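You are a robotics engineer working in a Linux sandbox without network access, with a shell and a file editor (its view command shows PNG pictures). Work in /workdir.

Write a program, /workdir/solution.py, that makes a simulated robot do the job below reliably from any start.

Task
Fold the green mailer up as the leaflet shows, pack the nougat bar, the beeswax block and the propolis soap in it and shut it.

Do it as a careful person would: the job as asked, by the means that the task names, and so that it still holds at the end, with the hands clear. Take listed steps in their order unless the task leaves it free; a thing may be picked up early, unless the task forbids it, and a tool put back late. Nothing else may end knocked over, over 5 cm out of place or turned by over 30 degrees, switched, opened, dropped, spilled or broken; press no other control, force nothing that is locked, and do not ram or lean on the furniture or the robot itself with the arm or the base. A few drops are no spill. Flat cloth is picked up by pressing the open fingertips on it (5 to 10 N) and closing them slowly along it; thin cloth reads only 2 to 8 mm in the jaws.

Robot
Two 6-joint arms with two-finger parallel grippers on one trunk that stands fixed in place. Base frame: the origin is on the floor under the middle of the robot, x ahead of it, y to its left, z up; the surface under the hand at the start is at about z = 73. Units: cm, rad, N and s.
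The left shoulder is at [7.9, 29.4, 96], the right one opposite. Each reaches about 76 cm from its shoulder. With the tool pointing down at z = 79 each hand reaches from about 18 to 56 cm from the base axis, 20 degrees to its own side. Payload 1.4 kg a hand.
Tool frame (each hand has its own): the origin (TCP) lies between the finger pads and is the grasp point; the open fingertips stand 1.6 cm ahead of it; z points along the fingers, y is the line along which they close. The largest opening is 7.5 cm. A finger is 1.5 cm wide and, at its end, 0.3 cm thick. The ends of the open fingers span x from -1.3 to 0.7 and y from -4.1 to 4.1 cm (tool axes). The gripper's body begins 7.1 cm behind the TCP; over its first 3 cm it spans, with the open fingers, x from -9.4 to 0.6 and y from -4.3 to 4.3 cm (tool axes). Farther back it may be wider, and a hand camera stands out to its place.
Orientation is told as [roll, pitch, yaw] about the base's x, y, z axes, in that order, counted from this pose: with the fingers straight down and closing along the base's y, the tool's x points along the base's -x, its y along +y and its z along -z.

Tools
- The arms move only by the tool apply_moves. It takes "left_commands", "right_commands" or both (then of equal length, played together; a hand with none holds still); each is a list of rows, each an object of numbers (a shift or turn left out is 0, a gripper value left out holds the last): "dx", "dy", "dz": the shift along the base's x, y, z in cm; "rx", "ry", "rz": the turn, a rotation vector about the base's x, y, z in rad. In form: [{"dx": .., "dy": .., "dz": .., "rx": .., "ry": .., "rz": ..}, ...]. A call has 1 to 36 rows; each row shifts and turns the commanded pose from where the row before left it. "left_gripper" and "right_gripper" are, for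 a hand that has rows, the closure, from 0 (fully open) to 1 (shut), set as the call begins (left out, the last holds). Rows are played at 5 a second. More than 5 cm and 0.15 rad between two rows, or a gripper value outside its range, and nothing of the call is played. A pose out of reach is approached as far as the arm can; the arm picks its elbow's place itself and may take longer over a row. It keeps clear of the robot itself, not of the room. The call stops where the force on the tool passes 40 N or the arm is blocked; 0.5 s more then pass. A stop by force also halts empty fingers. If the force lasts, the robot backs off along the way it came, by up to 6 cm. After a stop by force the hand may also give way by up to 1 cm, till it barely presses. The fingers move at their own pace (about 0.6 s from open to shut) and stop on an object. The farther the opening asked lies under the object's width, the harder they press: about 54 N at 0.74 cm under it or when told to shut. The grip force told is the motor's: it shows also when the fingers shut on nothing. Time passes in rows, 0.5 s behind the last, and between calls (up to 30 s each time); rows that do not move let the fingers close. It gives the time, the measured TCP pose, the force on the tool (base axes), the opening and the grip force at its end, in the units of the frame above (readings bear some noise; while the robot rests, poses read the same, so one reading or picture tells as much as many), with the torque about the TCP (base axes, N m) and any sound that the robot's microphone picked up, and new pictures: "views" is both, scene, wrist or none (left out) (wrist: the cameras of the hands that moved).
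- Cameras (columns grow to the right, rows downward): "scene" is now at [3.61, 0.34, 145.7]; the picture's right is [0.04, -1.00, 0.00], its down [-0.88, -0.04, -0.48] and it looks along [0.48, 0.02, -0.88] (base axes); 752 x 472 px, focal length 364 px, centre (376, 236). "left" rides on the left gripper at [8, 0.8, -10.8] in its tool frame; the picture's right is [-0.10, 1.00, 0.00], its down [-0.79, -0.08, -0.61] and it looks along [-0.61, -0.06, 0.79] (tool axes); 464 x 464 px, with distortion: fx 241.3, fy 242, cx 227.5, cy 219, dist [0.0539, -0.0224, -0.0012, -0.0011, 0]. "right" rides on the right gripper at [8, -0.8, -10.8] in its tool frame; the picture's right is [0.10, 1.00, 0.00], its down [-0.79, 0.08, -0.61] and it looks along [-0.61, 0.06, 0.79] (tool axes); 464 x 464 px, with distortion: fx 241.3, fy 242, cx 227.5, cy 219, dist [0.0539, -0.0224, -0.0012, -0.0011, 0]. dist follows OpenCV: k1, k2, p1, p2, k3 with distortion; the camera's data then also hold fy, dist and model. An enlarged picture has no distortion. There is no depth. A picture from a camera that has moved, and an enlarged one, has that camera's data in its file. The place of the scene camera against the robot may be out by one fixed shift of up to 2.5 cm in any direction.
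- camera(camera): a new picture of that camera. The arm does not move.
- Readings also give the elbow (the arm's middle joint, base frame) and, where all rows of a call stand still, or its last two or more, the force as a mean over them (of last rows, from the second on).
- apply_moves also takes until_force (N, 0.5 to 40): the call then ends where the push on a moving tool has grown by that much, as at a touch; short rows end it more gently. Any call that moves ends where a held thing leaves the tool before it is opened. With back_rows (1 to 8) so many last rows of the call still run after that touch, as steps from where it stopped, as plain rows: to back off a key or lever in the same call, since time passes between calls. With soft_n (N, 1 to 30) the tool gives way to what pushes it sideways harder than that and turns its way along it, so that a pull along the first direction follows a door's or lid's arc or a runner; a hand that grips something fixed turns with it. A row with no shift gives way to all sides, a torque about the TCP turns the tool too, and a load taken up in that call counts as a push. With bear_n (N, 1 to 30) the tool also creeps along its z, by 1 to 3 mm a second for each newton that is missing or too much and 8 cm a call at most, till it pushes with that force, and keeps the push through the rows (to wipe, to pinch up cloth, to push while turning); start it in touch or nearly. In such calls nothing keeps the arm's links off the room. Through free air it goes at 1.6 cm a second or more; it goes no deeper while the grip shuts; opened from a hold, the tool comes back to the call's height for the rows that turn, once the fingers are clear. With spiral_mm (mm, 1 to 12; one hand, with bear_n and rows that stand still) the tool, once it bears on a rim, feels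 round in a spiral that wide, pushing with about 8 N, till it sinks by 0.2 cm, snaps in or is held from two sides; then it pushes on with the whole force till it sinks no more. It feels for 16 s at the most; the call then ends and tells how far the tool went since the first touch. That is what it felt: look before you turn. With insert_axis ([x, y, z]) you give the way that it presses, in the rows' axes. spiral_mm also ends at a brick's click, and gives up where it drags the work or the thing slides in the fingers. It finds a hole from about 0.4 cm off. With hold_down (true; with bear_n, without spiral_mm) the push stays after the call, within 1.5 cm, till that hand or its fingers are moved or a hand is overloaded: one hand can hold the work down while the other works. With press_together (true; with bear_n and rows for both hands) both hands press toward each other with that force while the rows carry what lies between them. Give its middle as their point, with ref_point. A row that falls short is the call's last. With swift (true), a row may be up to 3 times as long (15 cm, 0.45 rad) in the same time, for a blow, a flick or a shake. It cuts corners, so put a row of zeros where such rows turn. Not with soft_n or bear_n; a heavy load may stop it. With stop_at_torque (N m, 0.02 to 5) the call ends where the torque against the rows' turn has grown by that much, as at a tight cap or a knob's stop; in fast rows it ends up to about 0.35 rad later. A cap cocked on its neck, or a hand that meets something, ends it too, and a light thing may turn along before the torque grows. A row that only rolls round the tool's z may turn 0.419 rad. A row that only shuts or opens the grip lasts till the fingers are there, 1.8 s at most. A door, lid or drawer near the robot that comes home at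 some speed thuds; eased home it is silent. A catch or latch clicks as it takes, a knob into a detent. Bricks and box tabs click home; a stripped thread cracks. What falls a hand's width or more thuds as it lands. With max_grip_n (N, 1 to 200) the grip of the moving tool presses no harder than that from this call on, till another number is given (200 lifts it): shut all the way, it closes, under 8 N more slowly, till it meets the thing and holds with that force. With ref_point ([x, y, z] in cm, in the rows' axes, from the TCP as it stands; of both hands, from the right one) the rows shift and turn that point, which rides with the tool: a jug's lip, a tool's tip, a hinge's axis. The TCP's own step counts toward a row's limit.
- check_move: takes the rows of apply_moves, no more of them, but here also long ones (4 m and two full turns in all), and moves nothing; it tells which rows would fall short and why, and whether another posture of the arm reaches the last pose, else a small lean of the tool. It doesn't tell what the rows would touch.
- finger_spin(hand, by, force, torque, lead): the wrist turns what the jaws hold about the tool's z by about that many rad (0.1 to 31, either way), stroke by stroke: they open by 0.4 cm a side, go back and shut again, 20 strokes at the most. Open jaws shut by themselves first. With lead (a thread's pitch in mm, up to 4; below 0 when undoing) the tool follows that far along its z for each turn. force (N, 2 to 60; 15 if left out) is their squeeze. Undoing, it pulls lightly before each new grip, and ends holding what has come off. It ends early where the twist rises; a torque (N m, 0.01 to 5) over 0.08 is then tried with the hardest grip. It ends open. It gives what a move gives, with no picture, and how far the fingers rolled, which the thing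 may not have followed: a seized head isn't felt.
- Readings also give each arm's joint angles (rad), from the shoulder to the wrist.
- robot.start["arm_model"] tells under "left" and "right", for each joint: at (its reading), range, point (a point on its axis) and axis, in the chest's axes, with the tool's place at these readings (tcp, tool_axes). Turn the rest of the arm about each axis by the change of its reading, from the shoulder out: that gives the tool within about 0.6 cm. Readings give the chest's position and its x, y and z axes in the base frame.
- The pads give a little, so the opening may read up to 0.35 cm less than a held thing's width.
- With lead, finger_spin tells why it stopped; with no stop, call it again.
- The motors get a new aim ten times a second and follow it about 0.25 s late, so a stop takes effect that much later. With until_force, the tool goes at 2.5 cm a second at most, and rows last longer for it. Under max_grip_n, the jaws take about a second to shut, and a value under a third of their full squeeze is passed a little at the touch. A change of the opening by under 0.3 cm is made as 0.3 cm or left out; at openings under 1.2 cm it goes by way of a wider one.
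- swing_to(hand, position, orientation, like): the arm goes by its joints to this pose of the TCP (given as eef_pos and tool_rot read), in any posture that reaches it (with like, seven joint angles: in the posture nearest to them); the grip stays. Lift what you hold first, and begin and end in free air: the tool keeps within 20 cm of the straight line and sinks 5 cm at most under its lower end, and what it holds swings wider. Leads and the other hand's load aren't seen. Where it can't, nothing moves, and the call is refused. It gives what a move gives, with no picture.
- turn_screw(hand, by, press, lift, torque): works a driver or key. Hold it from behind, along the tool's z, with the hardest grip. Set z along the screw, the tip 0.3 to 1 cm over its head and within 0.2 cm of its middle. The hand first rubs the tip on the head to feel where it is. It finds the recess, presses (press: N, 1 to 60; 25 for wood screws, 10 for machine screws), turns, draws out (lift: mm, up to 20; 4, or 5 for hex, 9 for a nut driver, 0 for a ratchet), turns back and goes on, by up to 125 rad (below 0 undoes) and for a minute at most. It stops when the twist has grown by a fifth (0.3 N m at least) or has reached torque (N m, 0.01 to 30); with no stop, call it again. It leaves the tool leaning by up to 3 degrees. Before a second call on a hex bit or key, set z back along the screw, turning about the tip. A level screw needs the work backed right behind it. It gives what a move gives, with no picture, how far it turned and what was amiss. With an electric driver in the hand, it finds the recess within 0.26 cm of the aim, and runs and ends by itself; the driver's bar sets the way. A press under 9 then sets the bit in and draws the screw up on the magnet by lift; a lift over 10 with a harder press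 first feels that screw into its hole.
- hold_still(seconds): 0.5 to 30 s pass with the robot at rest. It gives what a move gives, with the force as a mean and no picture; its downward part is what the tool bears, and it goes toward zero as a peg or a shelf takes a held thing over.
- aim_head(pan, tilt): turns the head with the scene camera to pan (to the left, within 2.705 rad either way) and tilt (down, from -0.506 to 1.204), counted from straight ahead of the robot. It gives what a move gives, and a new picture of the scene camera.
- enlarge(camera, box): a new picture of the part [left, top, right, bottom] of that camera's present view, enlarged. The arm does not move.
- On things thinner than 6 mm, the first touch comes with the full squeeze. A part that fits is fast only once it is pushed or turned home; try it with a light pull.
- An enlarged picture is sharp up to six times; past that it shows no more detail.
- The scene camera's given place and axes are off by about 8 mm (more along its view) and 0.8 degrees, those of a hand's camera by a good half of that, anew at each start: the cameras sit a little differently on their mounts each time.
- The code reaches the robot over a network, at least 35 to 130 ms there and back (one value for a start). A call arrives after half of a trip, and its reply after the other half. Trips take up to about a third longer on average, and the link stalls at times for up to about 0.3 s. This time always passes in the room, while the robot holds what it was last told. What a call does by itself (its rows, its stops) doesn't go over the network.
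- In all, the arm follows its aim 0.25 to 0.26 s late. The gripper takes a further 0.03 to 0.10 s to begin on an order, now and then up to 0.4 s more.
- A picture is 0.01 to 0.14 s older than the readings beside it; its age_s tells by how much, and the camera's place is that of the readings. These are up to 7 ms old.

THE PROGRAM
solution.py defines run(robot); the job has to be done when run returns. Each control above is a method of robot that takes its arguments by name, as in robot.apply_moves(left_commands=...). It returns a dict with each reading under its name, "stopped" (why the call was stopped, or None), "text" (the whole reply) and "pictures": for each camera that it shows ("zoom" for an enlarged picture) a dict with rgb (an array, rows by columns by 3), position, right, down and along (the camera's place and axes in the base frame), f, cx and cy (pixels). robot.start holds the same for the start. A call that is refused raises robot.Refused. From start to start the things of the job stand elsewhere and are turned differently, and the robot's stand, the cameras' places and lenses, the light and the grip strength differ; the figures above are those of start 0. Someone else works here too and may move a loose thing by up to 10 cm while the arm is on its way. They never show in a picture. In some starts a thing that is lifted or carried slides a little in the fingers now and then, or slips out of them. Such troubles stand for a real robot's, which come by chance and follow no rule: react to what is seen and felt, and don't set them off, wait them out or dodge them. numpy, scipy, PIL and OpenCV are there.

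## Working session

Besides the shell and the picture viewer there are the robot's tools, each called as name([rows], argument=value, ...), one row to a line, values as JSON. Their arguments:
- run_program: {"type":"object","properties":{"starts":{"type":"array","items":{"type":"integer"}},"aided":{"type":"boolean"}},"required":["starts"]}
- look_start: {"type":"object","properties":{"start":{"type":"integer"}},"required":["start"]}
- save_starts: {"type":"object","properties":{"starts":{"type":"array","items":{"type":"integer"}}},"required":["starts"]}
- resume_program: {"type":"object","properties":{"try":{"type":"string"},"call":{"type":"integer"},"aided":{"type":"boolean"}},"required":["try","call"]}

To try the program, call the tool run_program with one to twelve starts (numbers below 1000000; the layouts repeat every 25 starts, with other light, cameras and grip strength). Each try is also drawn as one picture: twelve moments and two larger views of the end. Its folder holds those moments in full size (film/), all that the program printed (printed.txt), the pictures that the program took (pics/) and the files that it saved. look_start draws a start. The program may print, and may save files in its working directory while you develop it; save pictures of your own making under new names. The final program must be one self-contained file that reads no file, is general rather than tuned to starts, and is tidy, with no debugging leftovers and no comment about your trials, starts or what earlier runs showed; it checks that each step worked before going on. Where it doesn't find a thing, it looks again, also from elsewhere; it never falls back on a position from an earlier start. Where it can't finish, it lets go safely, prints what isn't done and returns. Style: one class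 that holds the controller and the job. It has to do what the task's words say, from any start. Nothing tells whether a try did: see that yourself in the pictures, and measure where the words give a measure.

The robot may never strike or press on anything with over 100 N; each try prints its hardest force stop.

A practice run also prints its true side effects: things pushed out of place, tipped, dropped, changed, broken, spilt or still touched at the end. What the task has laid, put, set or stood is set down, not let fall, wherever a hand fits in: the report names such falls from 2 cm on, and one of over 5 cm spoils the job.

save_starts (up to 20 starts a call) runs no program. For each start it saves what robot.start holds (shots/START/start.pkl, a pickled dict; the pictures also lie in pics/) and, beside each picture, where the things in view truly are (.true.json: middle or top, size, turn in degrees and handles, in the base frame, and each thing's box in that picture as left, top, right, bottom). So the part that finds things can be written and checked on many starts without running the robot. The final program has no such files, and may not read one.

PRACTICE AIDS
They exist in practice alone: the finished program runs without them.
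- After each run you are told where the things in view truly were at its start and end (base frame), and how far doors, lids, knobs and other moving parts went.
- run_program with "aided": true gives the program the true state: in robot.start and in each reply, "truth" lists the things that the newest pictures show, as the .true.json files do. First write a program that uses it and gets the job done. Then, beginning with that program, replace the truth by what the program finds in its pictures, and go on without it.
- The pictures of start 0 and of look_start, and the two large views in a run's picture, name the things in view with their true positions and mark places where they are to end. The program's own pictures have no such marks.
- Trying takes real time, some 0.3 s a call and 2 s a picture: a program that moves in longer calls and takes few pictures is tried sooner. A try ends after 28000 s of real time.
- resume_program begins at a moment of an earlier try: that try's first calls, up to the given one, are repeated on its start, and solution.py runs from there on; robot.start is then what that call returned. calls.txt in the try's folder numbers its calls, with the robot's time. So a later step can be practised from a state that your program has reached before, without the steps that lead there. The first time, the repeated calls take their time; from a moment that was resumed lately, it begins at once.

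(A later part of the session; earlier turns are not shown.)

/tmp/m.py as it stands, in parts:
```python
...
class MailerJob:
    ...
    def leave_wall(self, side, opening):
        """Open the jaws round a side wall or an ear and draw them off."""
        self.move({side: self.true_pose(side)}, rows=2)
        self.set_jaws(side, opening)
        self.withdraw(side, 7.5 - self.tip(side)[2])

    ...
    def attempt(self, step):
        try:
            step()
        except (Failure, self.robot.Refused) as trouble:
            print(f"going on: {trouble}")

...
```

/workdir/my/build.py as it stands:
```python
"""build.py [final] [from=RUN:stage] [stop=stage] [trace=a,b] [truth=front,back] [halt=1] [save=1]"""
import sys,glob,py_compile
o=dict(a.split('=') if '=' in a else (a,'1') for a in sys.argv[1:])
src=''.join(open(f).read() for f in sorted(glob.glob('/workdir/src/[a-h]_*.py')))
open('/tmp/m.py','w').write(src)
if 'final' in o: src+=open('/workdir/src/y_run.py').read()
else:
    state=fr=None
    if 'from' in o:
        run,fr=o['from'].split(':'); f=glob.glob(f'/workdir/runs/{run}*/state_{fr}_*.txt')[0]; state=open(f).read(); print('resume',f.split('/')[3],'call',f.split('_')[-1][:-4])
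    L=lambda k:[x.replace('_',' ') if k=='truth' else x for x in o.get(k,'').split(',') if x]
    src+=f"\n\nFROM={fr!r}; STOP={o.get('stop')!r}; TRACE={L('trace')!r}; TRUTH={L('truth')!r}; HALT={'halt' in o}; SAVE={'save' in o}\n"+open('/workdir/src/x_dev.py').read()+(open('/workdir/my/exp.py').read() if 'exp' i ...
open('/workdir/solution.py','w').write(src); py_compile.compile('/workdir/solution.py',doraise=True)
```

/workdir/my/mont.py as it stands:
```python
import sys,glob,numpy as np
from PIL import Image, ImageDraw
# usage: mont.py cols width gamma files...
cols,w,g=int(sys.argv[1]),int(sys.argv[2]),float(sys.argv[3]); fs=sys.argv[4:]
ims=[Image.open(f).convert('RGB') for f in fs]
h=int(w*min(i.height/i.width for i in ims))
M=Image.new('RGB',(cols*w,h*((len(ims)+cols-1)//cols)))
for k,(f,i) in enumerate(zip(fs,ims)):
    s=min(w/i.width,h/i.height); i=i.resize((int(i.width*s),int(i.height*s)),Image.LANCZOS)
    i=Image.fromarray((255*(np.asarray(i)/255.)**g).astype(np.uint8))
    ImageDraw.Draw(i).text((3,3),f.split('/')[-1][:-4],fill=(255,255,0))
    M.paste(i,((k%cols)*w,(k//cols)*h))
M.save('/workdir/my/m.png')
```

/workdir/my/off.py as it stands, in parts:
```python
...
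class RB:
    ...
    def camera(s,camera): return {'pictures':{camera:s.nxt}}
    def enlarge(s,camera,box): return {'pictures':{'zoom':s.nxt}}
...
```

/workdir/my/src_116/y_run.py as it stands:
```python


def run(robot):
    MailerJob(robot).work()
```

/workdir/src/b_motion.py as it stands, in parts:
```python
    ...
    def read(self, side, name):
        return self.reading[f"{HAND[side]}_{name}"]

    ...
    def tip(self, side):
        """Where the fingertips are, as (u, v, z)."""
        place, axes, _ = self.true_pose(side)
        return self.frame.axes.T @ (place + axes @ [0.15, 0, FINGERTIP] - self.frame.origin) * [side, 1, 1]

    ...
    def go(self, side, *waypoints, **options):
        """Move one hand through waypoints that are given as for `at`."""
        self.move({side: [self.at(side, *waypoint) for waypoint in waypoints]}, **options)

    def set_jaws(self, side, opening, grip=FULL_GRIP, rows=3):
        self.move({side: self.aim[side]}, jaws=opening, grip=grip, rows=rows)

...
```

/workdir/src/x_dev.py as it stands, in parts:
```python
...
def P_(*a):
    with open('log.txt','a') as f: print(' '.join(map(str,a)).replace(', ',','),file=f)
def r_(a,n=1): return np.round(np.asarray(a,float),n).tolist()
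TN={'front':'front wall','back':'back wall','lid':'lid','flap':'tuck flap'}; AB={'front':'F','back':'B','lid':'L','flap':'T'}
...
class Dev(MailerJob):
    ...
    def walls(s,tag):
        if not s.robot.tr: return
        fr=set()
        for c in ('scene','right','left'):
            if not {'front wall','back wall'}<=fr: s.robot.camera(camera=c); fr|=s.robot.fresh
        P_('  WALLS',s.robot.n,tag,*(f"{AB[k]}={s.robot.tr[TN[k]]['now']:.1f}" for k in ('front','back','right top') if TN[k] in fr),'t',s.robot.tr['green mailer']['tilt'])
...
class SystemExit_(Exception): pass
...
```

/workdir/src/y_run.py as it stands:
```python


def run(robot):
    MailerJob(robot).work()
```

```bash
cd /workdir; grep -l "push_tab_home.*Rt=" runs/*/log.txt | tr '\n' ' '; for r in 115_start107 115_start109 115_start118 115_start103; do grep -A3 "rolled" runs/$r/log.txt | cut -c1-120 | head -4; done; f=$(grep -l "heard.*click" $(grep -l "push_tab_home.*Rt=" runs/*/log.txt) | tail -1); echo $f; grep -B8 -A2 -m1 "heard.*click" $f | cut -c1-150
```

```text
runs/105_start103/log.txt runs/119_start112/log.txt   WALLS 286 rolled F=90.6 B=88.0 Rt=98.7 t 0
  heard click push_tab_home:1425
 L297 lock_sides:1446 [42.5,-0.3,266.9] 0.93 d[0.4,-0.4,-0.1] Lfe(90/77) Lbe(90/68) Lo(39/14) Rt(90/81) Ri(90/99)
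  WALLS 307 rolled F=88.0 B=87.3 Rt=81.3 t 0
  WALLS 300 rolled F=90.7 B=89.8 Rt=99.0 t 0
  heard click push_tab_home:1425
 L311 lock_sides:1446 [41.1,-0.2,-88.0] 0.93 d[-0.2,-0.2,-0.0] Rt(90/82) Ri(90/99)
  WALLS 323 rolled F=88.1 B=87.4 Rt=80.0 t 0
  WALLS 293 rolled F=90.7 B=90.0 Rt=98.9 t 0
  heard click push_tab_home:1425
 L304 lock_sides:1446 [40.5,0.4,-89.2] 0.93 d[0.2,0.5,0.8] Lo(40/13) Ri(90/97)
  WALLS 314 rolled F=88.1 B=87.4 Rt=82.7 t 0
  WALLS 305 rolled F=91.6 B=86.8 Rt=84.3 t 0
  heard click push_tab_home:1425
 L324 lock_sides:1446 [41.2,0.4,-84.9] 0.93 d[-0.7,0.2,0.1] Rt(90/80) Ri(90/100)
  WALLS 334 rolled F=89.6 B=86.7 Rt=79.6 t 0
```

```bash
cd /workdir; grep "push_tab_home.*Rt=\|roll_side.*Rt=" runs/105_start103/log.txt | cut -c1-130 | head -14; ls runs | grep -c .; for d in runs/056* runs/057* runs/058*; do f=$(ls $d/log.txt $d/printed.txt 2>/dev/null | head -1); echo $f; grep -i -B7 -A1 -m1 "click" $f | cut -c1-200; done
```

```text
  308 roll_side:1389 r[15.3,-0.0,1.4] e[-0.2,-0.0,-0.1] F[1,1,0] w0.0 Ro=36 Rt=1 Ri=1 Rbe=79 Rfe=87
  310 roll_side:1390 r[10.0,0.1,3.3] e[-0.0,0.1,-0.3] F[2,2,-2] w0.0 Ro=63 Rt=1 Ri=1 Rbe=85 Rfe=88
  312 roll_side:1391 r[8.3,0.1,7.3] e[-0.2,0.1,-0.2] F[1,4,-2] w0.0 Ro=89 Rt=3 Ri=1 Rbe=89 Rfe=89
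  314 roll_side:1394 r[9.3,0.1,5.9] e[-0.2,0.1,0.1] F[1,-2,1] w6.0 Ro=90 Rt=11 Ri=9 Rbe=90 Rfe=90
  316 roll_side:1394 r[6.8,0.3,4.9] e[-0.1,0.3,0.3] F[3,0,5] w6.0 Ro=90 Rt=44 Ri=12 Rbe=90 Rfe=90
  318 roll_side:1394 r[6.3,0.4,3.9] e[-0.3,0.3,0.3] F[1,3,2] w4.8 Ro=90 Rt=69 Ri=20 Rbe=90 Rfe=90
  320 roll_side:1394 r[6.4,0.4,2.6] e[-0.4,0.4,0.2] F[0,3,2] w3.5 Ro=90 Rt=68 Ri=64 Rbe=90 Rfe=90
  322 roll_side:1394 r[6.4,0.5,1.7] e[-0.3,0.4,0.2] F[2,-2,3] w3.5 Ro=90 Rt=68 Ri=76 F=92 Rbe=90 Rfe=90
  324 roll_side:1394 r[6.8,0.4,1.4] e[-0.3,0.4,0.2] F[1,-1,-1] w2.8 Ro=89 Rt=71 Ri=86 F=92 Rbe=89 Rfe=89
  326 push_tab_home:1400 r[7.8,0.2,1.6] e[-0.1,0.2,-0.1] F[-2,4,-3] w0.8 Ro=90 Rt=67 Ri=113 F=92 Rbe=90 Rfe=90
  328 push_tab_home:1403 r[7.9,0.2,1.6] e[-0.0,0.2,-0.1] F[-1,1,-3] w0.9 Ro=90 Rt=67 Ri=113 F=92 Rbe=90 Rfe=90
  330 push_tab_home:1405 r[7.9,0.3,1.2] e[-0.0,0.2,0.2] F[2,-2,3] w0.9 Ro=90 Rt=67 Ri=113 F=92 Rbe=90 Rfe=90
  332 push_tab_home:1405 r[7.8,0.2,1.1] e[-0.1,0.2,0.6] F[3,-3,14] w0.9 Ro=90 Rt=67 Ri=113 F=92 Rbe=90 Rfe=90
  334 push_tab_home:1405 r[7.9,0.3,0.6] e[-0.0,0.3,0.8] F[3,-5,22] w0.9 Ro=90 Rt=69 Ri=111 F=91 Rbe=90 Rfe=90
146
runs/056_start15/log.txt
    0.87 20.5 []
60 [7.8,-0.06,1.83] e [-0.1,-0.1,0.2] F [0,0,6] oth [8.1,-0.7,0.5] [1,-1,0] | M[-0.1,0.1,0.2] 0 t0 B=91? F=87 Lbe=91 Lfe=91 Lo=1 Rfe=90 Ri=111 Rw=-2 Ro=90 Rt=69
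    0.87 20.1 []
12 [7.78,-0.09,1.72] e [-0.1,-0.1,0.5] F [1,-2,14] oth [8.1,-0.7,0.5] [1,-1,0] | M[-0.1,0.1,0.2] 1 t0 B=91? F=87 Lbe=91 Lfe=91 Lo=1 Rfe=90 Ri=111 Rw=-2 Ro=90 Rt=69
    0.87 20.0 []
6 [7.85,-0.08,1.59] e [-0.1,-0.1,0.8] F [3,-7,21] oth [8.1,-0.7,0.5] [0,0,0] | M[-0.1,0.1,0.2] 1 t0 B=91? F=87 Lbe=91 Lfe=91 Lo=1 Rfe=90 Ri=106 Rw=-2 Ro=90 Rt=74
    0.9 21.6 []
[241.9]  r:[7.9,-0.01,1.46] e[-0.0,-0.0,1.0] F[4,-7,25] w0.9  <heard=click> | M[-0.1,0.1,0.2] 1 t0 B=91? F=87 Lbe=91 Lfe=91 Lo=1 Rfe=90 Ri=100 Rw=-2 Ro=90 Rt=80
3 [7.9,-0.01,1.46] e [-0.0,-0.0,1.0] F [4,-7,25] oth [8.1,-0.7,0.5] [0,0,2] | M[-0.1,0.1,0.2] 1 t0 B=91? F=87 Lbe=91 Lfe=91 Lo=1 Rfe=90 Ri=100 Rw=-2 Ro=90 Rt=80
runs/057_start15/log.txt
runs/058_start15/log.txt
```

```bash
cd /workdir; cat > my/exp.py <<'E'
old_push=MailerJob.push_tab_home
def push_tab_home(self,side,*a):
    r=old_push(self,side,*a); self.walls('pushed')
    self.leave_wall(-side,1.6); self.go(-side,(14,-3,10,20,-20,-50),(7,0,6,62,0,-20))
    self.robot.camera(camera='left'); self.robot.enlarge(camera='scene',box=[360,200,460,290]); self.walls('end')
    raise SystemExit_()
Dev.push_tab_home=push_tab_home
E
python my/build.py from=115_start103:lock_sides halt exp trace=push_tab_home,square_walls,lock_side truth=right_top,right_inner,right_outer
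```

```text
resume 115_start103 call 246
```

resume_program(try="115_start103", call=246, aided=true)

```text
start 103: the program ran to its end; ended at 442 s after 73 calls; force stops 0; side effects: parcel right side is still touched; parcel right inner is still touched; picture: runs/125_start103/film.png
truly, at the start (base frame, cm): green mailer middle [38.0, -0.6, 73.1], turned -79.0 degrees; nougat bar middle [59.1, 16.4, 73.8], turned 119.0 degrees; green mailer inside top [38.3, -0.6, 73.3], turned -79.0 degrees; beeswax block middle [46.9, 19.9, 73.8], turned -128.0 degrees; propolis soap middle [57.5, -19.3, 73.9], turned 123.0 degrees; green mailer left inner wall middle [34.8, 15.2, 73.1], turned to 0.0 degrees (shut 90.0, open 0.0); green mailer left wall top middle [35.3, 12.6, 73.1], turned to -0.0 degrees (shut 90.0, open 0.0); green mailer left outer wall middle [35.8, 9.9, 73.1], turned to -0.0 degrees (shut 90.0, open 0.0); green mailer left back ear middle [42.8, 10.5, 73.1], turned to 0.0 degrees (shut 90.0, open 0.0); green mailer left front ear middle [29.2, 7.8, 73.1], turned to -0.0 degrees (shut 90.0, open 0.0); green mailer left lid wing middle [49.9, 10.8, 73.1], turned to 0.0 degrees (shut 90.0, open 0.0); green mailer front wall middle [31.1, -2.0, 73.1], turned to 0.0 degrees (shut 90.0, open 0.0); green mailer right front ear middle [33.1, -11.8, 73.1], turned to -0.0 degrees (shut 90.0, open 0.0); green mailer back wall middle [44.9, 0.8, 73.1], turned to -0.0 degrees (shut 90.0, open 0.0); green mailer right outer wall middle [40.1, -11.2, 73.1], turned to -0.0 degrees (shut 90.0, open 0.0); green mailer lid middle [51.6, 2.1, 73.1], turned to -0.0 degrees (shut 90.0, open 0.0)
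truly, at the end (base frame, cm): green mailer middle [43.1, 0.4, 73.1], turned -83.0 degrees; nougat bar middle [40.2, 48.6, 73.8], turned 165.0 degrees; green mailer inside top [43.5, 0.4, 73.3], turned -83.0 degrees; beeswax block middle [40.8, 36.6, 73.8], turned 165.0 degrees; propolis soap middle [40.4, -36.9, 73.9], turned -165.0 degrees; green mailer right inner wall middle [44.1, -7.3, 75.9], turned to 114.6 degrees (shut 90.0, open 0.0); green mailer right outer wall middle [44.1, -7.9, 75.6], turned to 90.4 degrees (shut 90.0, open 0.0); green mailer right front ear middle [41.4, -7.9, 75.4], turned to 89.8 degrees (shut 90.0, open 0.0); green mailer right wall top middle [44.1, -7.5, 78.1], turned to 65.3 degrees (shut 90.0, open 0.0); green mailer left front ear middle [39.4, 8.2, 75.4], turned to 82.7 degrees (shut 90.0, open 0.0); green mailer left back ear middle [44.8, 8.9, 75.4], turned to 81.8 degrees (shut 90.0, open 0.0); green mailer left wall top middle [41.5, 12.9, 76.1], turned to 1.3 degrees (shut 90.0, open 0.0); green mailer left outer wall middle [41.8, 10.6, 74.5], turned to 34.2 degrees (shut 90.0, open 0.0); green mailer left lid wing middle [48.0, 9.9, 82.3], turned to 0.1 degrees (shut 90.0, open 0.0); green mailer left inner wall middle [41.2, 15.0, 77.6], turned to 1.3 degrees (shut 90.0, open 0.0); green mailer front wall middle [38.5, -0.2, 75.5], turned to 89.6 degrees (shut 90.0, open 0.0)
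truly, parts that move: green mailer left inner wall turns from 90 (shut) to 0 (open) degrees: 0 at the start, 0 to 1.4 on the way, 1.3 at the end; green mailer left wall top turns from 90 (shut) to 0 (open) degrees: -0 at the start, -0 to 1.4 on the way, 1.3 at the end; green mailer left outer wall turns from 90 (shut) to 0 (open) degrees: -0 at the start, -0 to 39.6 on the way, 34.2 at the end; green mailer left back ear turns from 90 (shut) to 0 (open) degrees: 0 at the start, 0 to 95.1 on the way, 81.8 at the end; green mailer left front ear turns from 90 (shut) to 0 (open) degrees: -0 at the start, -0 to 95.7 on the way, 82.7 at the end; green mailer left lid wing turns from 90 (shut) to 0 (open) degrees: 0 at the start, 0 to 0.1 on the way, 0.1 at the end; green mailer front wall turns from 90 (shut) to 0 (open) degrees: 0 at the start, 0 to 91.9 on the way, 89.6 at the end; green mailer right front ear turns from 90 (shut) to 0 (open) degrees: -0 at the start, -0 to 111.6 on the way, 89.8 at the end
```

```bash
cd /workdir; cut -c1-150 runs/125_start103/log.txt | head -30; ls runs/125_start103/pics/*.png | tail -5
```

```text
== lock_sides call 246 t 0
 L251 take_front_wall:1257 [41.5,0.1,-86.8] 0.99 d[-0.6,0.3,0.2]
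  259 lock_side:1433 l[3.7,-4.8,1.8] e[0.0,0.1,0.1] F[3,-3,3] w0.2 Rt=6 Ri=4 Ro=90
  WALLS 265 rolled F=82.7 B=59.3 Rt=74.0 t 0
  269 square_walls:1398 l[13.8,-3.0,10.1] e[-0.2,-0.0,0.1] F[1,-1,1] w3.0 Rt=73 Ri=81 Ro=88
 L270 square_walls:1399 [41.6,0.3,-85.4] 0.99 d[-0.7,0.2,0.6] F=82/81 B=56/59
  WALLS 279 righted F=75.5 Rt=66.5 t 0
  281 square_walls:1401 r[7.8,-0.1,1.4] e[-0.1,-0.0,-0.3] F[1,-2,-1] w1.0 Rt=68 Ri=111 Ro=90
  286 square_walls:1403 l[13.9,-3.0,10.1] e[-0.1,0.0,0.1] F[-1,2,-3] w1.6 Rt=63 Ri=117 Ro=90
 L287 square_walls:1404 [42.2,0.4,-84.2] 0.98 d[-0.6,0.2,0.8] F=77/77
  WALLS 295 righted F=90.0 B=89.5 Rt=62.8 t 0
  297 push_tab_home:1412 r[8.0,-0.2,1.5] e[0.0,-0.2,-0.2] F[1,-3,2] w0.8 Rt=63 Ri=117 Ro=90
  299 push_tab_home:1413 r[8.0,-0.2,1.5] e[0.0,-0.2,-0.2] F[2,-4,0] w0.8 Rt=63 Ri=117 Ro=90
  301 push_tab_home:1415 r[8.0,-0.1,1.2] e[0.1,-0.1,0.2] F[4,-5,9] w0.8 Rt=63 Ri=117 Ro=90
  303 push_tab_home:1415 r[8.0,-0.2,1.1] e[0.1,-0.2,0.6] F[2,-8,19] w0.8 Rt=63 Ri=117 Ro=90
  305 push_tab_home:1415 r[8.1,-0.3,0.6] e[0.2,-0.3,0.8] F[4,-9,31] w0.8 Rt=64 Ri=116 Ro=90
  307 push_tab_home:1418 r[8.0,-0.2,1.1] e[0.1,-0.1,0.5] F[1,-4,20] w0.8 Rt=65 Ri=115 Ro=90
  WALLS 308 pushed F=89.8 B=89.2 Rt=65.2 t 0
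  313 push_tab_home:1906 l[7.0,-0.1,6.1] e[-0.0,-0.1,0.1] F[1,-3,2] w1.6 Rt=65 Ri=115 Ro=90
  WALLS 318 end F=89.6 Rt=65.3 t 0
END 318 441.3 5
F=90 Lfe=83 Lbe=82 Lo=34 Lt=1 Li=1 Lw=0 Rfe=90 Ro=90 Rt=65 Ri=115
runs/125_start103/pics/355_zoom.png
runs/125_start103/pics/356_scene.png
runs/125_start103/pics/357_right.png
runs/125_start103/pics/358_left.png
runs/125_start103/pics/359_scene.png
```

```bash
cd /workdir; ls runs/125_start103/pics/*.png | tail -7 | head -3; python my/mont.py 2 600 0.6 runs/125_start103/pics/354_left.png runs/125_start103/pics/355_zoom.png; grep -n "max_grip" runs/125_start103/calls.txt | tail -4 | cut -c1-200
```

```text
runs/125_start103/pics/353_scene.png
runs/125_start103/pics/354_left.png
runs/125_start103/pics/355_zoom.png
```

View /workdir/my/m.png

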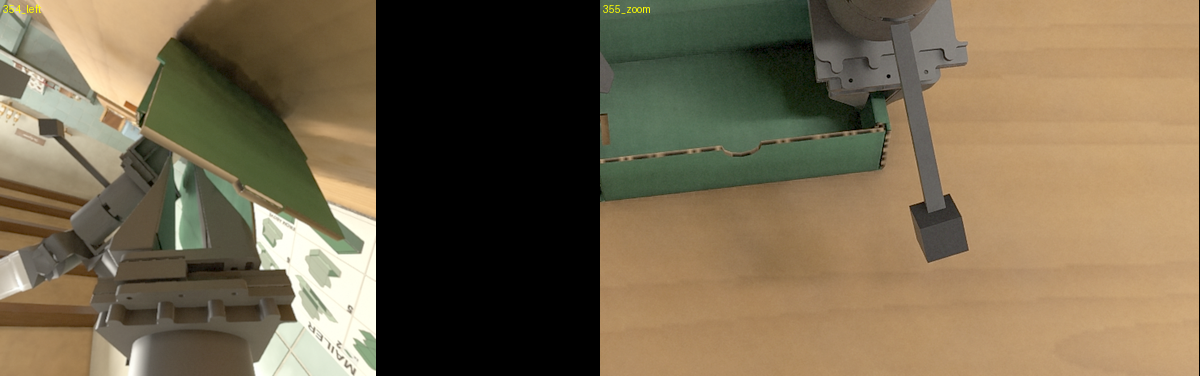

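```bash
cd /workdir; cat > my/exp.py <<'E'
def push_tab_home(self,side,*a):
    def show(tag):
        self.robot.camera(camera='scene'); fr=set(self.robot.fresh)
        self.robot.camera(camera='right'); fr|=self.robot.fresh
        P_(tag,r_(self.tip(side),2),'Fz',round(self.read(side,'contact_force')[2]),'w',self.read(side,'width'),'g',self.read(side,'grasp_force'),*(f"{AB[k]}={self.robot.tr[TN[k]]['now']:.1f}" for k in ('front','back','right top','right inner') if TN[k] in fr))
        if any('click' in h for h in self.heard): P_('CLICK'); raise SystemExit_()
    def slide(tag,zs):
        for z in zs:
            self.attempt(lambda: self.go(side,(7.9,0,z,0,-22),rows=3)); show(f'{tag} z{z}')
    show('start')
    slide('10N',(1,.5,0,-.3))
    self.go(side,(7.9,0,1.5,0,-22),rows=3); self.set_jaws(side,0,16); show('16N')
    slide('16N',(.5,-.3))
    self.go(side,(7.9,0,1.2,0,-22),rows=3); self.set_jaws(side,0,21); show('21N')
    slide('21N',(.3,-.4))
    self.go(side,(7.9,0,1.2,0,-22),rows=3); self.set_jaws(side,1.3); show('open')
    self.go(side,(7.85,0,1.9,0,-22),rows=3); show('up'); self.set_jaws(side,0); self.set_jaws(side,0,21); show('21N')
    slide('21N',(.5,-.3))
    raise SystemExit_()
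Dev.push_tab_home=push_tab_home
E
python my/build.py from=115_start103:lock_sides halt exp
```

```text
resume 115_start103 call 246
```

resume_program(try="115_start103", call=246, aided=true)

```text
start 103: the program ran to its end; ended at 454 s after 97 calls; force stops 0; side effects: parcel left front ear is still touched; parcel right side is still touched; parcel right inner is still touched; picture: runs/126_start103/film.png
truly, at the start (base frame, cm): green mailer middle [38.0, -0.6, 73.1], turned -79.0 degrees; nougat bar middle [59.1, 16.4, 73.8], turned 119.0 degrees; green mailer inside top [38.3, -0.6, 73.3], turned -79.0 degrees; beeswax block middle [46.9, 19.9, 73.8], turned -128.0 degrees; propolis soap middle [57.5, -19.3, 73.9], turned 123.0 degrees; green mailer left inner wall middle [34.8, 15.2, 73.1], turned to 0.0 degrees (shut 90.0, open 0.0); green mailer left wall top middle [35.3, 12.6, 73.1], turned to -0.0 degrees (shut 90.0, open 0.0); green mailer left outer wall middle [35.8, 9.9, 73.1], turned to -0.0 degrees (shut 90.0, open 0.0); green mailer left back ear middle [42.8, 10.5, 73.1], turned to 0.0 degrees (shut 90.0, open 0.0); green mailer left front ear middle [29.2, 7.8, 73.1], turned to -0.0 degrees (shut 90.0, open 0.0); green mailer left lid wing middle [49.9, 10.8, 73.1], turned to 0.0 degrees (shut 90.0, open 0.0); green mailer front wall middle [31.1, -2.0, 73.1], turned to 0.0 degrees (shut 90.0, open 0.0); green mailer right front ear middle [33.1, -11.8, 73.1], turned to -0.0 degrees (shut 90.0, open 0.0); green mailer back wall middle [44.9, 0.8, 73.1], turned to -0.0 degrees (shut 90.0, open 0.0); green mailer right outer wall middle [40.1, -11.2, 73.1], turned to -0.0 degrees (shut 90.0, open 0.0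); green mailer lid middle [51.6, 2.1, 73.1], turned to -0.0 degrees (shut 90.0, open 0.0)
truly, at the end (base frame, cm): green mailer middle [43.0, 0.2, 73.1], turned -82.0 degrees; green mailer inside top [43.4, 0.3, 73.3], turned -82.0 degrees; beeswax block middle [40.8, 36.6, 73.8], turned 165.0 degrees; propolis soap middle [40.4, -36.9, 73.9], turned -165.0 degrees; green mailer right outer wall middle [44.2, -8.0, 75.6], turned to 90.4 degrees (shut 90.0, open 0.0); green mailer right inner wall middle [44.1, -7.4, 75.8], turned to 108.4 degrees (shut 90.0, open 0.0); green mailer left front ear middle [39.3, 7.6, 75.4], turned to 95.4 degrees (shut 90.0, open 0.0); green mailer right front ear middle [41.5, -8.1, 75.4], turned to 89.8 degrees (shut 90.0, open 0.0); green mailer right wall top middle [44.1, -7.7, 78.1], turned to 71.8 degrees (shut 90.0, open 0.0); green mailer left outer wall middle [41.6, 10.5, 74.5], turned to 33.9 degrees (shut 90.0, open 0.0); green mailer left wall top middle [41.3, 12.7, 76.0], turned to 1.2 degrees (shut 90.0, open 0.0); green mailer left back ear middle [45.1, 9.3, 75.7], turned to 68.6 degrees (shut 90.0, open 0.0); green mailer left inner wall middle [41.0, 14.8, 77.6], turned to 1.3 degrees (shut 90.0, open 0.0); green mailer front wall middle [38.4, -0.4, 75.5], turned to 89.6 degrees (shut 90.0, open 0.0); green mailer back wall middle [48.1, 0.9, 75.5], turned to 79.5 degrees (shut 90.0, open 0.0); green mailer right lid wing middle [51.8, -7.6, 81.9], turned to 0.0 degrees (shut 90.0, open 0.0)
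truly, parts that move: green mailer left inner wall turns from 90 (shut) to 0 (open) degrees: 0 at the start, 0 to 1.4 on the way, 1.3 at the end; green mailer left wall top turns from 90 (shut) to 0 (open) degrees: -0 at the start, -0 to 1.4 on the way, 1.2 at the end; green mailer left outer wall turns from 90 (shut) to 0 (open) degrees: -0 at the start, -0 to 39.6 on the way, 33.9 at the end; green mailer left back ear turns from 90 (shut) to 0 (open) degrees: 0 at the start, 0 to 94.5 on the way, 68.6 at the end; green mailer left front ear turns from 90 (shut) to 0 (open) degrees: -0 at the start, -0 to 95.5 on the way, 95.4 at the end; green mailer left lid wing turns from 90 (shut) to 0 (open) degrees: 0 at the start, 0 to 0.1 on the way, 0.1 at the end; green mailer front wall turns from 90 (shut) to 0 (open) degrees: 0 at the start, 0 to 91.9 on the way, 89.6 at the end; green mailer right front ear turns from 90 (shut) to 0 (open) degrees: -0 at the start, -0 to 110 on the way, 89.8 at the end
```

```bash
cd /workdir; cut -c1-150 runs/126_start103/log.txt | tail -n +7 | head -30
```

```text
  WALLS 291 righted F=89.9 B=89.6 Rt=63.2 t 0
start [8.08,-0.76,1.48] Fz 0 w 0.86 g 28.1 F=89.9 B=89.6 Rt=63.2 Ri=116.5
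10N z1 [7.98,-0.08,1.22] Fz 13 w 0.86 g 27.8 F=89.7 B=89.5 Rt=63.6 Ri=116.1
10N z0.5 [8.04,-0.13,1.09] Fz 22 w 0.86 g 27.5 F=89.6 B=89.4 Rt=63.8 Ri=116.0
10N z0 [8.11,-0.1,0.92] Fz 29 w 0.86 g 28.3 F=89.6 B=89.4 Rt=65.6 Ri=114.3
10N z-0.3 [8.09,-0.08,0.67] Fz 30 w 0.88 g 28.6 F=89.6 B=89.4 Rt=68.5 Ri=111.5
16N [7.98,0.04,1.14] Fz 0 w 0.86 g 28.0 F=89.7 B=89.2 Rt=69.0 Ri=111.0
16N z0.5 [7.96,-0.03,0.85] Fz 18 w 0.86 g 28.5 F=89.6 B=89.2 Rt=69.1 Ri=111.0
16N z-0.3 [8.02,-0.04,0.59] Fz 29 w 0.88 g 28.7 F=89.5 B=89.1 Rt=70.7 Ri=109.4
21N [7.96,0.09,0.92] Fz 2 w 0.86 g 28.8 F=89.6 B=89.1 Rt=71.4 Ri=108.8
21N z0.3 [7.94,0.01,0.71] Fz 18 w 0.86 g 28.1 F=89.5 B=89.0 Rt=71.5 Ri=108.7
21N z-0.4 [8.01,-0.04,0.54] Fz 28 w 0.88 g 29.1 F=89.5 B=89.0 Rt=72.8 Ri=107.4
open [7.87,0.06,0.92] Fz 0 w 1.26 g 0.0 F=89.6 B=79.4 Rt=71.4 Ri=107.3
up [7.81,0.17,1.57] Fz -1 w 1.26 g 0.0 F=89.6 B=79.4 Rt=71.2 Ri=107.5
21N [7.9,0.09,1.57] Fz -1 w 0.88 g 24.3 F=89.7 B=79.4 Rt=70.3 Ri=109.8
21N z0.5 [7.96,0.01,1.13] Fz 25 w 0.88 g 24.6 F=89.6 B=79.5 Rt=70.7 Ri=109.5
21N z-0.3 [7.93,0.18,0.45] Fz 23 w 0.9 g 21.4 F=89.6 B=79.5 Rt=71.8 Ri=108.4
END 342 453.7 5
F=90 B=80 Lfe=95 Lbe=69 Lo=34 Lt=1 Li=1 Rfe=90 Ro=90 Rt=72 Ri=108 Rw=0
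```

```bash
cd /workdir && wc src/*.py && cat src/a_head.py src/b_motion.py
```

```text
   181   1030   7212 src/a_head.py
   191   1193  10402 src/b_motion.py
   476   3175  27638 src/c_vision.py
   173   1004   8910 src/d_goods.py
   455   2514  22753 src/e_fold.py
   299   1694  15050 src/f_shut.py
    21     68   1188 src/x_collect.py
   124    556   8333 src/x_dev.py
     4      3     46 src/y_run.py
  1924  11237 101532 total
"""Fold a one-piece mailer, pack three goods in it and shut it.

Lengths are in cm, forces in N and angles in degrees (joint angles and rotation
vectors in rad). Hand poses are given in a work frame that stands on the table
under the middle of the mailer's floor: u to the robot's right, v away from the
robot, z up. They are written for the right hand and mirrored for the left one.
"""
import re
from collections import namedtuple
from itertools import groupby, islice, permutations, product

import cv2
import numpy as np
from scipy.ndimage import map_coordinates
from scipy.optimize import least_squares

RAD = np.pi / 180
UP = np.array([0.0, 0.0, 1.0])
TABLE = 73.0

RIGHT, LEFT = 1, -1
SIDES = (RIGHT, LEFT)
HAND = {RIGHT: "right", LEFT: "left"}
JOINTS = [0, 1, 3, 4, 5, 6]
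JOINT_STIFFNESS = np.array([25000, 35000, 35000, 1600, 1280, 1280.0])  # N cm / rad
FULL_OPENING = 7.5
FULL_GRIP = 200
GENTLE_GRIP = 4
FINGERTIP = 1.8
ROW = ("dx", "dy", "dz", "rx", "ry", "rz")

# The blank, laid flat: u along the front wall, v toward the lid.
CARD = 0.28
HALF_DEPTH = 4.65
WALL_HEIGHT = 4.94
LID_LENGTH = 8.97
WING_HINGE = 7.21
PLACE = ("x", "y", "yaw")
FOLD_LINE = -3.2  # v at which the hands work on the sideways blank
HELD_WALL = 75  # the front wall's angle while a hand holds it

# Spots on small panels: under a fingertip these slide and turn more easily than large ones.
DRAG_SPOTS = [(side * u, v, 0) for side in SIDES
              for u, v in ((9.8, -6.8), (9.8, 6.8), (11, 0), (16, 0), (9.1, 14.8), (4.8, 20.4))]

# Waypoints from which the hand cameras look at the flat blank.
STATIONS = [(13, -4, 13, 10, -10, -90), (13, -2, 5, 55, 0, -90), (12, 0, 7, 40, 0, 0), (11, -2, 9, 15, 0, 0),
            (12, 0, 11, 10, 0, -130), (13, 2, 6, 0, -25, -90), (12, -2, 5, 12, 0, -90), (12, 0, 5, 30, 0, -90),
            (12, 2, 7, 22, -25, 0), (14, 0, 9, 62, 0, -90), (14, 2, 9, 0, -40, -90)]

# Size, colour as log(G/R) and log(B/G), and least log brightness, all over those of the wood.
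GOODS = {
    "nougat bar": ((9.5, 2.7, 1.7), (0.26, 0.33), -0.25),
    "beeswax block": ((5.6, 3.4, 1.7), (0.05, -0.64), -1.1),
    "propolis soap": ((5.4, 3.6, 1.8), (-0.20, -0.21), -1.1),
}
CARD_COLOUR = 0.69

Pose = namedtuple("Pose", "place axes wrench", defaults=[np.zeros(6)])
Frame = namedtuple("Frame", "origin axes")
Panel = namedtuple("Panel", "name parent hinge outward outline")
Good = namedtuple("Good", "x y yaw size")
Fit = namedtuple("Fit", "good area share")
Grasp = namedtuple("Grasp", "side turn pitch roll width")
View = namedtuple("View", "place axes lens colour green")


def sin(angle):
    return np.sin(angle * RAD)


def cos(angle):
    return np.cos(angle * RAD)


def wrap(angle, period=360):
    return (angle + period / 2) % period - period / 2


def unit(vectors):
    return vectors / (np.linalg.norm(vectors, axis=-1, keepdims=True) + 1e-12)


def rotation(vector):
    return cv2.Rodrigues(np.asarray(vector, float))[0]


def rotation_vector(matrix):
    return cv2.Rodrigues(np.ascontiguousarray(matrix))[0].ravel()


def squared_up(axes):
    left, _, right = np.linalg.svd(np.array(axes, float).T)
    return left @ right


def table_frame(x, y, yaw):
    return Frame(np.array([x, y, TABLE]), rotation(UP * yaw * RAD))


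def shifted(pose, by):
    return pose._replace(place=pose.place + by)


def swung(pose, centre, axis, angle):
    """The pose turned about a line."""
    turn = rotation(axis * angle * RAD)
    return pose._replace(place=centre + turn @ (pose.place - centre), axes=turn @ pose.axes)


def blank_panels():
    """The panels of the blank, each after the one that it hangs on."""
    def whole(half):
        return half + [(-u, v) for u, v in half[::-1]]

    notch = [(0.3, -8.38), (0.8, -8.68), (1.1, -9.45)]
    panels = [
        ("floor", None, (0, 0), (0, 1), whole([(8.32, -4.65), (8.32, 4.65)])),
        ("front", "floor", (0, -4.65), (0, -1), whole(notch + [(8, -9.45), (8, -4.65)])),
        ("back", "floor", (0, 4.65), (0, 1), whole([(8, 4.65), (8, 9.45)])),
        ("lid", "back", (0, 9.45), (0, 1), whole([(7.21, 9.45), (7.21, 18.42)])),
        ("flap", "lid", (0, 18.42), (0, 1),
         whole([(6.8, 18.42), (6.8, 20.4), (6.55, 21.4), (6, 22.1), (5.3, 22.5), (4.5, 22.65)])),
    ]
    ear = [(8, 4.9), (11.95, 4.9), (12.3, 5.25), (12.3, 7.7), (9.8, 9.2), (8, 9.3)]
    wing = [(7.21, 9.65), (7.8, 9.72), (8.4, 10.05), (9.2, 10.7), (10.2, 11.95),
            (11.16, 13.65), (11.16, 16.6), (7.21, 17.98)]
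    for side, hand in HAND.items():
        for name, parent, hinge, outline in (
            ("front ear", "front", 8, [(u, -v) for u, v in ear[::-1]]),
            ("back ear", "back", 8, ear),
            ("outer", "floor", 8.32, [(8.32, -4.7), (13.12, -4.8), (13.12, 4.8), (8.32, 4.7)]),
            ("top", f"{hand} outer", 13.12, [(13.12, -4.4), (13.82, -4.4), (13.82, 4.4), (13.12, 4.4)]),
            ("inner", f"{hand} top", 13.82, [(13.82, -4.4), (18.45, -4.1), (18.45, 4.1), (13.82, 4.4)]),
            ("wing", "lid", 7.21, wing),
        ):
            outline = [(side * u, v) for u, v in outline[::side]]
            panels.append((f"{hand} {name}", parent, (side * hinge, 0), (side, 0), outline))
    return [Panel(name, parent, np.array([*hinge, 0.0]), np.array([*outward, 0.0]),
                  np.array([(u, v, 0.0) for u, v in outline]))
            for name, parent, hinge, outward, outline in panels]


class Failure(Exception):
    """A step did not work."""


class MailerJob:
    def __init__(self, robot):
        self.robot = robot
        self.reading = robot.start
        self.arms = {side: robot.start["arm_model"][HAND[side]] for side in SIDES}
        self.tool_axes = {side: squared_up(self.arms[side]["tool_axes"]) for side in SIDES}
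        self.chest = np.array(robot.start["chest position"], float)
        # Per arm: joint offsets, base shift, camera shift and camera turn.
        self.arm_error = {side: np.zeros(15) for side in SIDES}
        self.scene_error = np.zeros(6)
        self.overview = self.scene_given = None
        self.backdrop = np.zeros((1, 1), np.uint8)
        self.sightings = []
        self.touches = []
        # Per hand: the pose from which the robot counts its rows, and the pose that is truly meant.
        self.sent = {side: self.read_pose(side) for side in SIDES}
        self.aim = {side: self.true_pose(side) for side in SIDES}
        self.opening = dict.fromkeys(SIDES, FULL_OPENING)
        # The nearest x at which there is known to be table, and the x of the work place.
        self.table_edge, self.home = 0.0, 40.0
        self.frame = table_frame(self.home, 0, -90)
        self.panels = blank_panels()
        self.sample_blank()
        # The mailer as last seen: its place and the angle of every crease.
        self.box = dict.fromkeys(["x", "y", "yaw"] + [panel.name for panel in self.panels[1:]], 0.0)
        # The hand that the front wall faces while the mailer lies sideways, else 0.
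        self.front_side = 0
        self.locked = set()
        self.goods = {}
        self.packed = {}
        self.held = None
        self.heard = []
        self.todo = ["fold the mailer"] + [f"pack the {name}" for name in GOODS] + ["shut the mailer"]

    # ------------------------------------------------------------------ arms

    def read(self, side, name):
        return self.reading[f"{HAND[side]}_{name}"]

    def joints(self, side):
        return np.array(self.read(side, "joint angles"), float)[JOINTS]

    def forward(self, side, joints):
        """The tool's place and axes and the Jacobian at these joint angles."""
        arm = self.arms[side]
        turn, shift, points, axes = np.eye(3), self.chest, [], []
        for angle, j in zip(joints, JOINTS):
            points.append(turn @ arm["point"][j] + shift)
            axes.append(unit(turn @ arm["axis"][j]))
            step = rotation(axes[-1] * (angle - arm["at"][j]))
            turn, shift = step @ turn, step @ (shift - points[-1]) + points[-1]
        place = turn @ arm["tcp"] + shift
        return place, turn @ self.tool_axes[side], np.hstack([np.cross(axes, place - points), axes]).T

    def inverse(self, side, pose, joints):
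        """The joint readings at which the tool truly has this pose, and by how much they miss it."""
        offsets, shift = self.arm_error[side][:6], self.arm_error[side][6:9]
        weight = np.array([1, 1, 1, 15, 15, 15.0])
        joints = joints + offsets
        for _ in range(40):
            place, axes, jacobian = self.forward(side, joints)
            miss = np.r_[pose.place - shift - place, rotation_vector(pose.axes @ axes.T)] * weight
            if np.abs(miss).max() < 0.01:
                break
            scaled = jacobian * weight[:, None]
            joints = joints + np.clip(np.linalg.solve(scaled.T @ scaled + np.eye(6), scaled.T @ miss), -0.3, 0.3)
        return joints - offsets, np.abs(miss).max()

    def posture(self, side, pose):
        """Joint angles for a pose, found from the middle of the ranges, and their room to the limits."""
        joints, miss = self.inverse(side, pose, np.array([0, 0.3, 1.3, 0.9, 1.57, 0]))
        limits = np.array(self.arms[side]["range"])[JOINTS]
        room = np.minimum(joints - limits[:, 0], limits[:, 1] - joints).min() / RAD
        return joints, room if miss < 0.05 else -90

    def room(self, side, poses):
        return min(self.posture(side, pose)[1] for pose in poses)

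    def read_pose(self, side):
        roll, pitch, yaw = self.read(side, "tool_rot")
        axes = rotation([0, 0, yaw]) @ rotation([0, pitch, 0]) @ rotation([roll, 0, 0])
        return Pose(np.array(self.read(side, "eef_pos"), float), axes @ np.diag([-1.0, 1, -1]))

    def true_pose(self, side):
        error, joints = self.arm_error[side], self.joints(side)
        place, axes, _ = self.forward(side, joints + error[:6])
        return Pose(place + error[6:9] + self.read_pose(side).place - self.forward(side, joints)[0], axes)

    def point(self, u, v, z, frame=None):
        origin, axes = frame or self.frame
        return origin + axes @ [u, v, z]

    def at(self, side, u, v, z, out=0, away=0, cam=-90, finger=0, push=(0, 0, 0), frame=None):
        """The pose with the fingertips at (u, v, z), pushing with a force.

        The hand leans `out` along u and `away` along v, and its camera points to the
        azimuth `cam`. With open jaws, `finger` is the offset of the finger that is meant.
        """
        frame = frame or self.frame
        along = -unit(np.array([side * np.tan(out * RAD), np.tan(away * RAD), 1]))
        across = np.array([side * cos(cam), sin(cam), 0])
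        across = unit(across - along * (across @ along))
        axes = frame.axes @ np.array([across, np.cross(along, across), along]).T
        lever = axes @ [0.15, side * finger, FINGERTIP]
        force = frame.axes @ (np.array(push, float) * [side, 1, 1])
        return Pose(self.point(side * u, v, z, frame) - lever, axes, np.r_[force, np.cross(lever, force)])

    def tip(self, side):
        """Where the fingertips are, as (u, v, z)."""
        place, axes, _ = self.true_pose(side)
        return self.frame.axes.T @ (place + axes @ [0.15, 0, FINGERTIP] - self.frame.origin) * [side, 1, 1]

    def plan(self, paths, step, rows):
        """Rows of shifts and turns along the paths. The soft joints are led by as much as the push needs."""
        sent, joints = dict(self.sent), {side: self.joints(side) for side in paths}
        plans = {side: [] for side in paths}
        for k in range(max(map(len, paths.values()))):
            legs = {}
            for side, path in paths.items():
                pose = path[min(k, len(path) - 1)]
                joints[side] = self.inverse(side, pose, joints[side])[0]
                lead = pose.wrench @ self.forward(side, joints[side])[2] / JOINT_STIFFNESS
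                place, axes, _ = self.forward(side, joints[side] + lead)
                legs[side] = np.r_[place - sent[side].place, rotation_vector(axes @ sent[side].axes.T)]
                sent[side] = Pose(place, axes)
            needed = max(max(np.linalg.norm(leg[:3]) / step, np.linalg.norm(leg[3:]) / 0.13) for leg in legs.values())
            count = max(rows, int(np.ceil(needed - 0.02)))
            for side, leg in legs.items():
                plans[side] += [leg / count] * count
        return plans

    @staticmethod
    def commands(plans):
        return {f"{HAND[side]}_commands": [dict(zip(ROW, map(float, row))) for row in plan]
                for side, plan in plans.items()}

    def play(self, plans, **options):
        """Play the rows and keep track of the commanded poses. False if they were cut short."""
        for first in range(0, max(map(len, plans.values())), 36):
            part = {side: plan[first:first + 36] for side, plan in plans.items()}
            self.reading = self.robot.apply_moves(**self.commands(part), **options)
            self.heard.append(str(self.reading.get("heard")))
            short = dict(re.findall(r"(left|right) hand out of reach[^:]*: row (\d+)", self.reading["text"]))
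            played = min(map(int, short.values()), default=36)
            for side in SIDES:
                for row in part.get(side, [])[:played]:
                    self.sent[side] = Pose(self.sent[side].place + row[:3], rotation(row[3:]) @ self.sent[side].axes)
                if self.reading["stopped"] or HAND[side] in short:
                    self.sent[side] = self.read_pose(side)
            if self.reading["stopped"] or short:
                return False
        return True

    def move(self, paths, jaws=None, grip=None, step=3.0, rows=1, carrying=False, **options):
        """Take the hands through their poses, together. `jaws` are openings, set at the outset."""
        paths = {side: path if isinstance(path, list) else [path] for side, path in paths.items()}
        if grip is not None:
            options["max_grip_n"] = grip
        if jaws is not None:
            for side, opening in (jaws if isinstance(jaws, dict) else dict.fromkeys(paths, jaws)).items():
                if grip is not None or abs(opening - self.opening[side]) > 0.3:
                    self.opening[side] = opening
                    options[f"{HAND[side]}_gripper"] = float(np.clip(1 - opening / FULL_OPENING, 0, 1))
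        ends, rest = {side: path[-1] for side, path in paths.items()}, paths
        for _ in range(3):
            if self.play(self.plan(rest, step, rows), **options):
                break
            stopped = self.reading["stopped"]
            if stopped and (carrying or "held thing" not in stopped):
                self.aim.update({side: self.true_pose(side) for side in paths})
                raise Failure(f"a move was stopped ({stopped})")
            # A stop also takes the push off a hand that stood still.
            rest = {side: [self.aim[side]] for side in SIDES if stopped} | {
                side: self.way_ahead(side, path) for side, path in rest.items()}
            options, rows = {}, 2
        else:
            if max(self.gap(side, pose) for side, pose in ends.items()) > 3:
                self.aim.update({side: self.true_pose(side) for side in paths})
                raise Failure("a hand did not get where it should")
        self.aim.update(ends)

    def way_ahead(self, side, path):
        """What is left of a path after the waypoint that is nearest to the hand."""
        nearest = int(np.argmin([self.gap(side, pose) for pose in path]))
        return path[min(nearest + 1, len(path) - 1):]

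    def gap(self, side, pose):
        place, axes, _ = self.true_pose(side)
        return np.linalg.norm(place - pose.place) + 10 * np.linalg.norm(rotation_vector(axes @ pose.axes.T))

    def go(self, side, *waypoints, **options):
        """Move one hand through waypoints that are given as for `at`."""
        self.move({side: [self.at(side, *waypoint) for waypoint in waypoints]}, **options)

    def set_jaws(self, side, opening, grip=FULL_GRIP, rows=3):
        self.move({side: self.aim[side]}, jaws=opening, grip=grip, rows=rows)

    def swing_path(self, side, goal):
        """A straight way to the goal on which the hand turns as its joints allow."""
        start, end = self.joints(side), self.posture(side, goal)[0]
        path = []
        for share in (0.25, 0.5, 0.75):
            axes = self.forward(side, start + (end - start) * share + self.arm_error[side][:6])[1]
            path.append(Pose(self.aim[side].place + (goal.place - self.aim[side].place) * share, axes))
        return path + [goal]

    def swing(self, goals, **options):
        self.move({side: self.swing_path(side, goal) for side, goal in goals.items()}, step=4, **options)

    def reachable(self, paths):
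        """Whether the robot can follow the paths without meeting a limit or itself."""
        plans = {side: [np.sum(list(same), axis=0) for _, same in groupby(plan, key=id)]
                 for side, plan in self.plan(paths, 1e3, 1).items()}
        return "short by" not in self.robot.check_move(**self.commands(plans))["text"]

    def stand_aside(self):
        """Both hands far out, where the head camera sees the whole table."""
        frame = table_frame(31, 0, -90)
        self.swing({side: self.at(side, 41, 0, 17, 5, frame=frame) for side in SIDES}, jaws=0, grip=FULL_GRIP)

    def ready(self, *sides, **options):
        """The hands beside the mailer, out of the camera's way."""
        frame = table_frame(37, 0, -90)
        self.swing({side: self.at(side, 25, 0, 12, 20, -5, -70, frame=frame) for side in sides}, **options)
```

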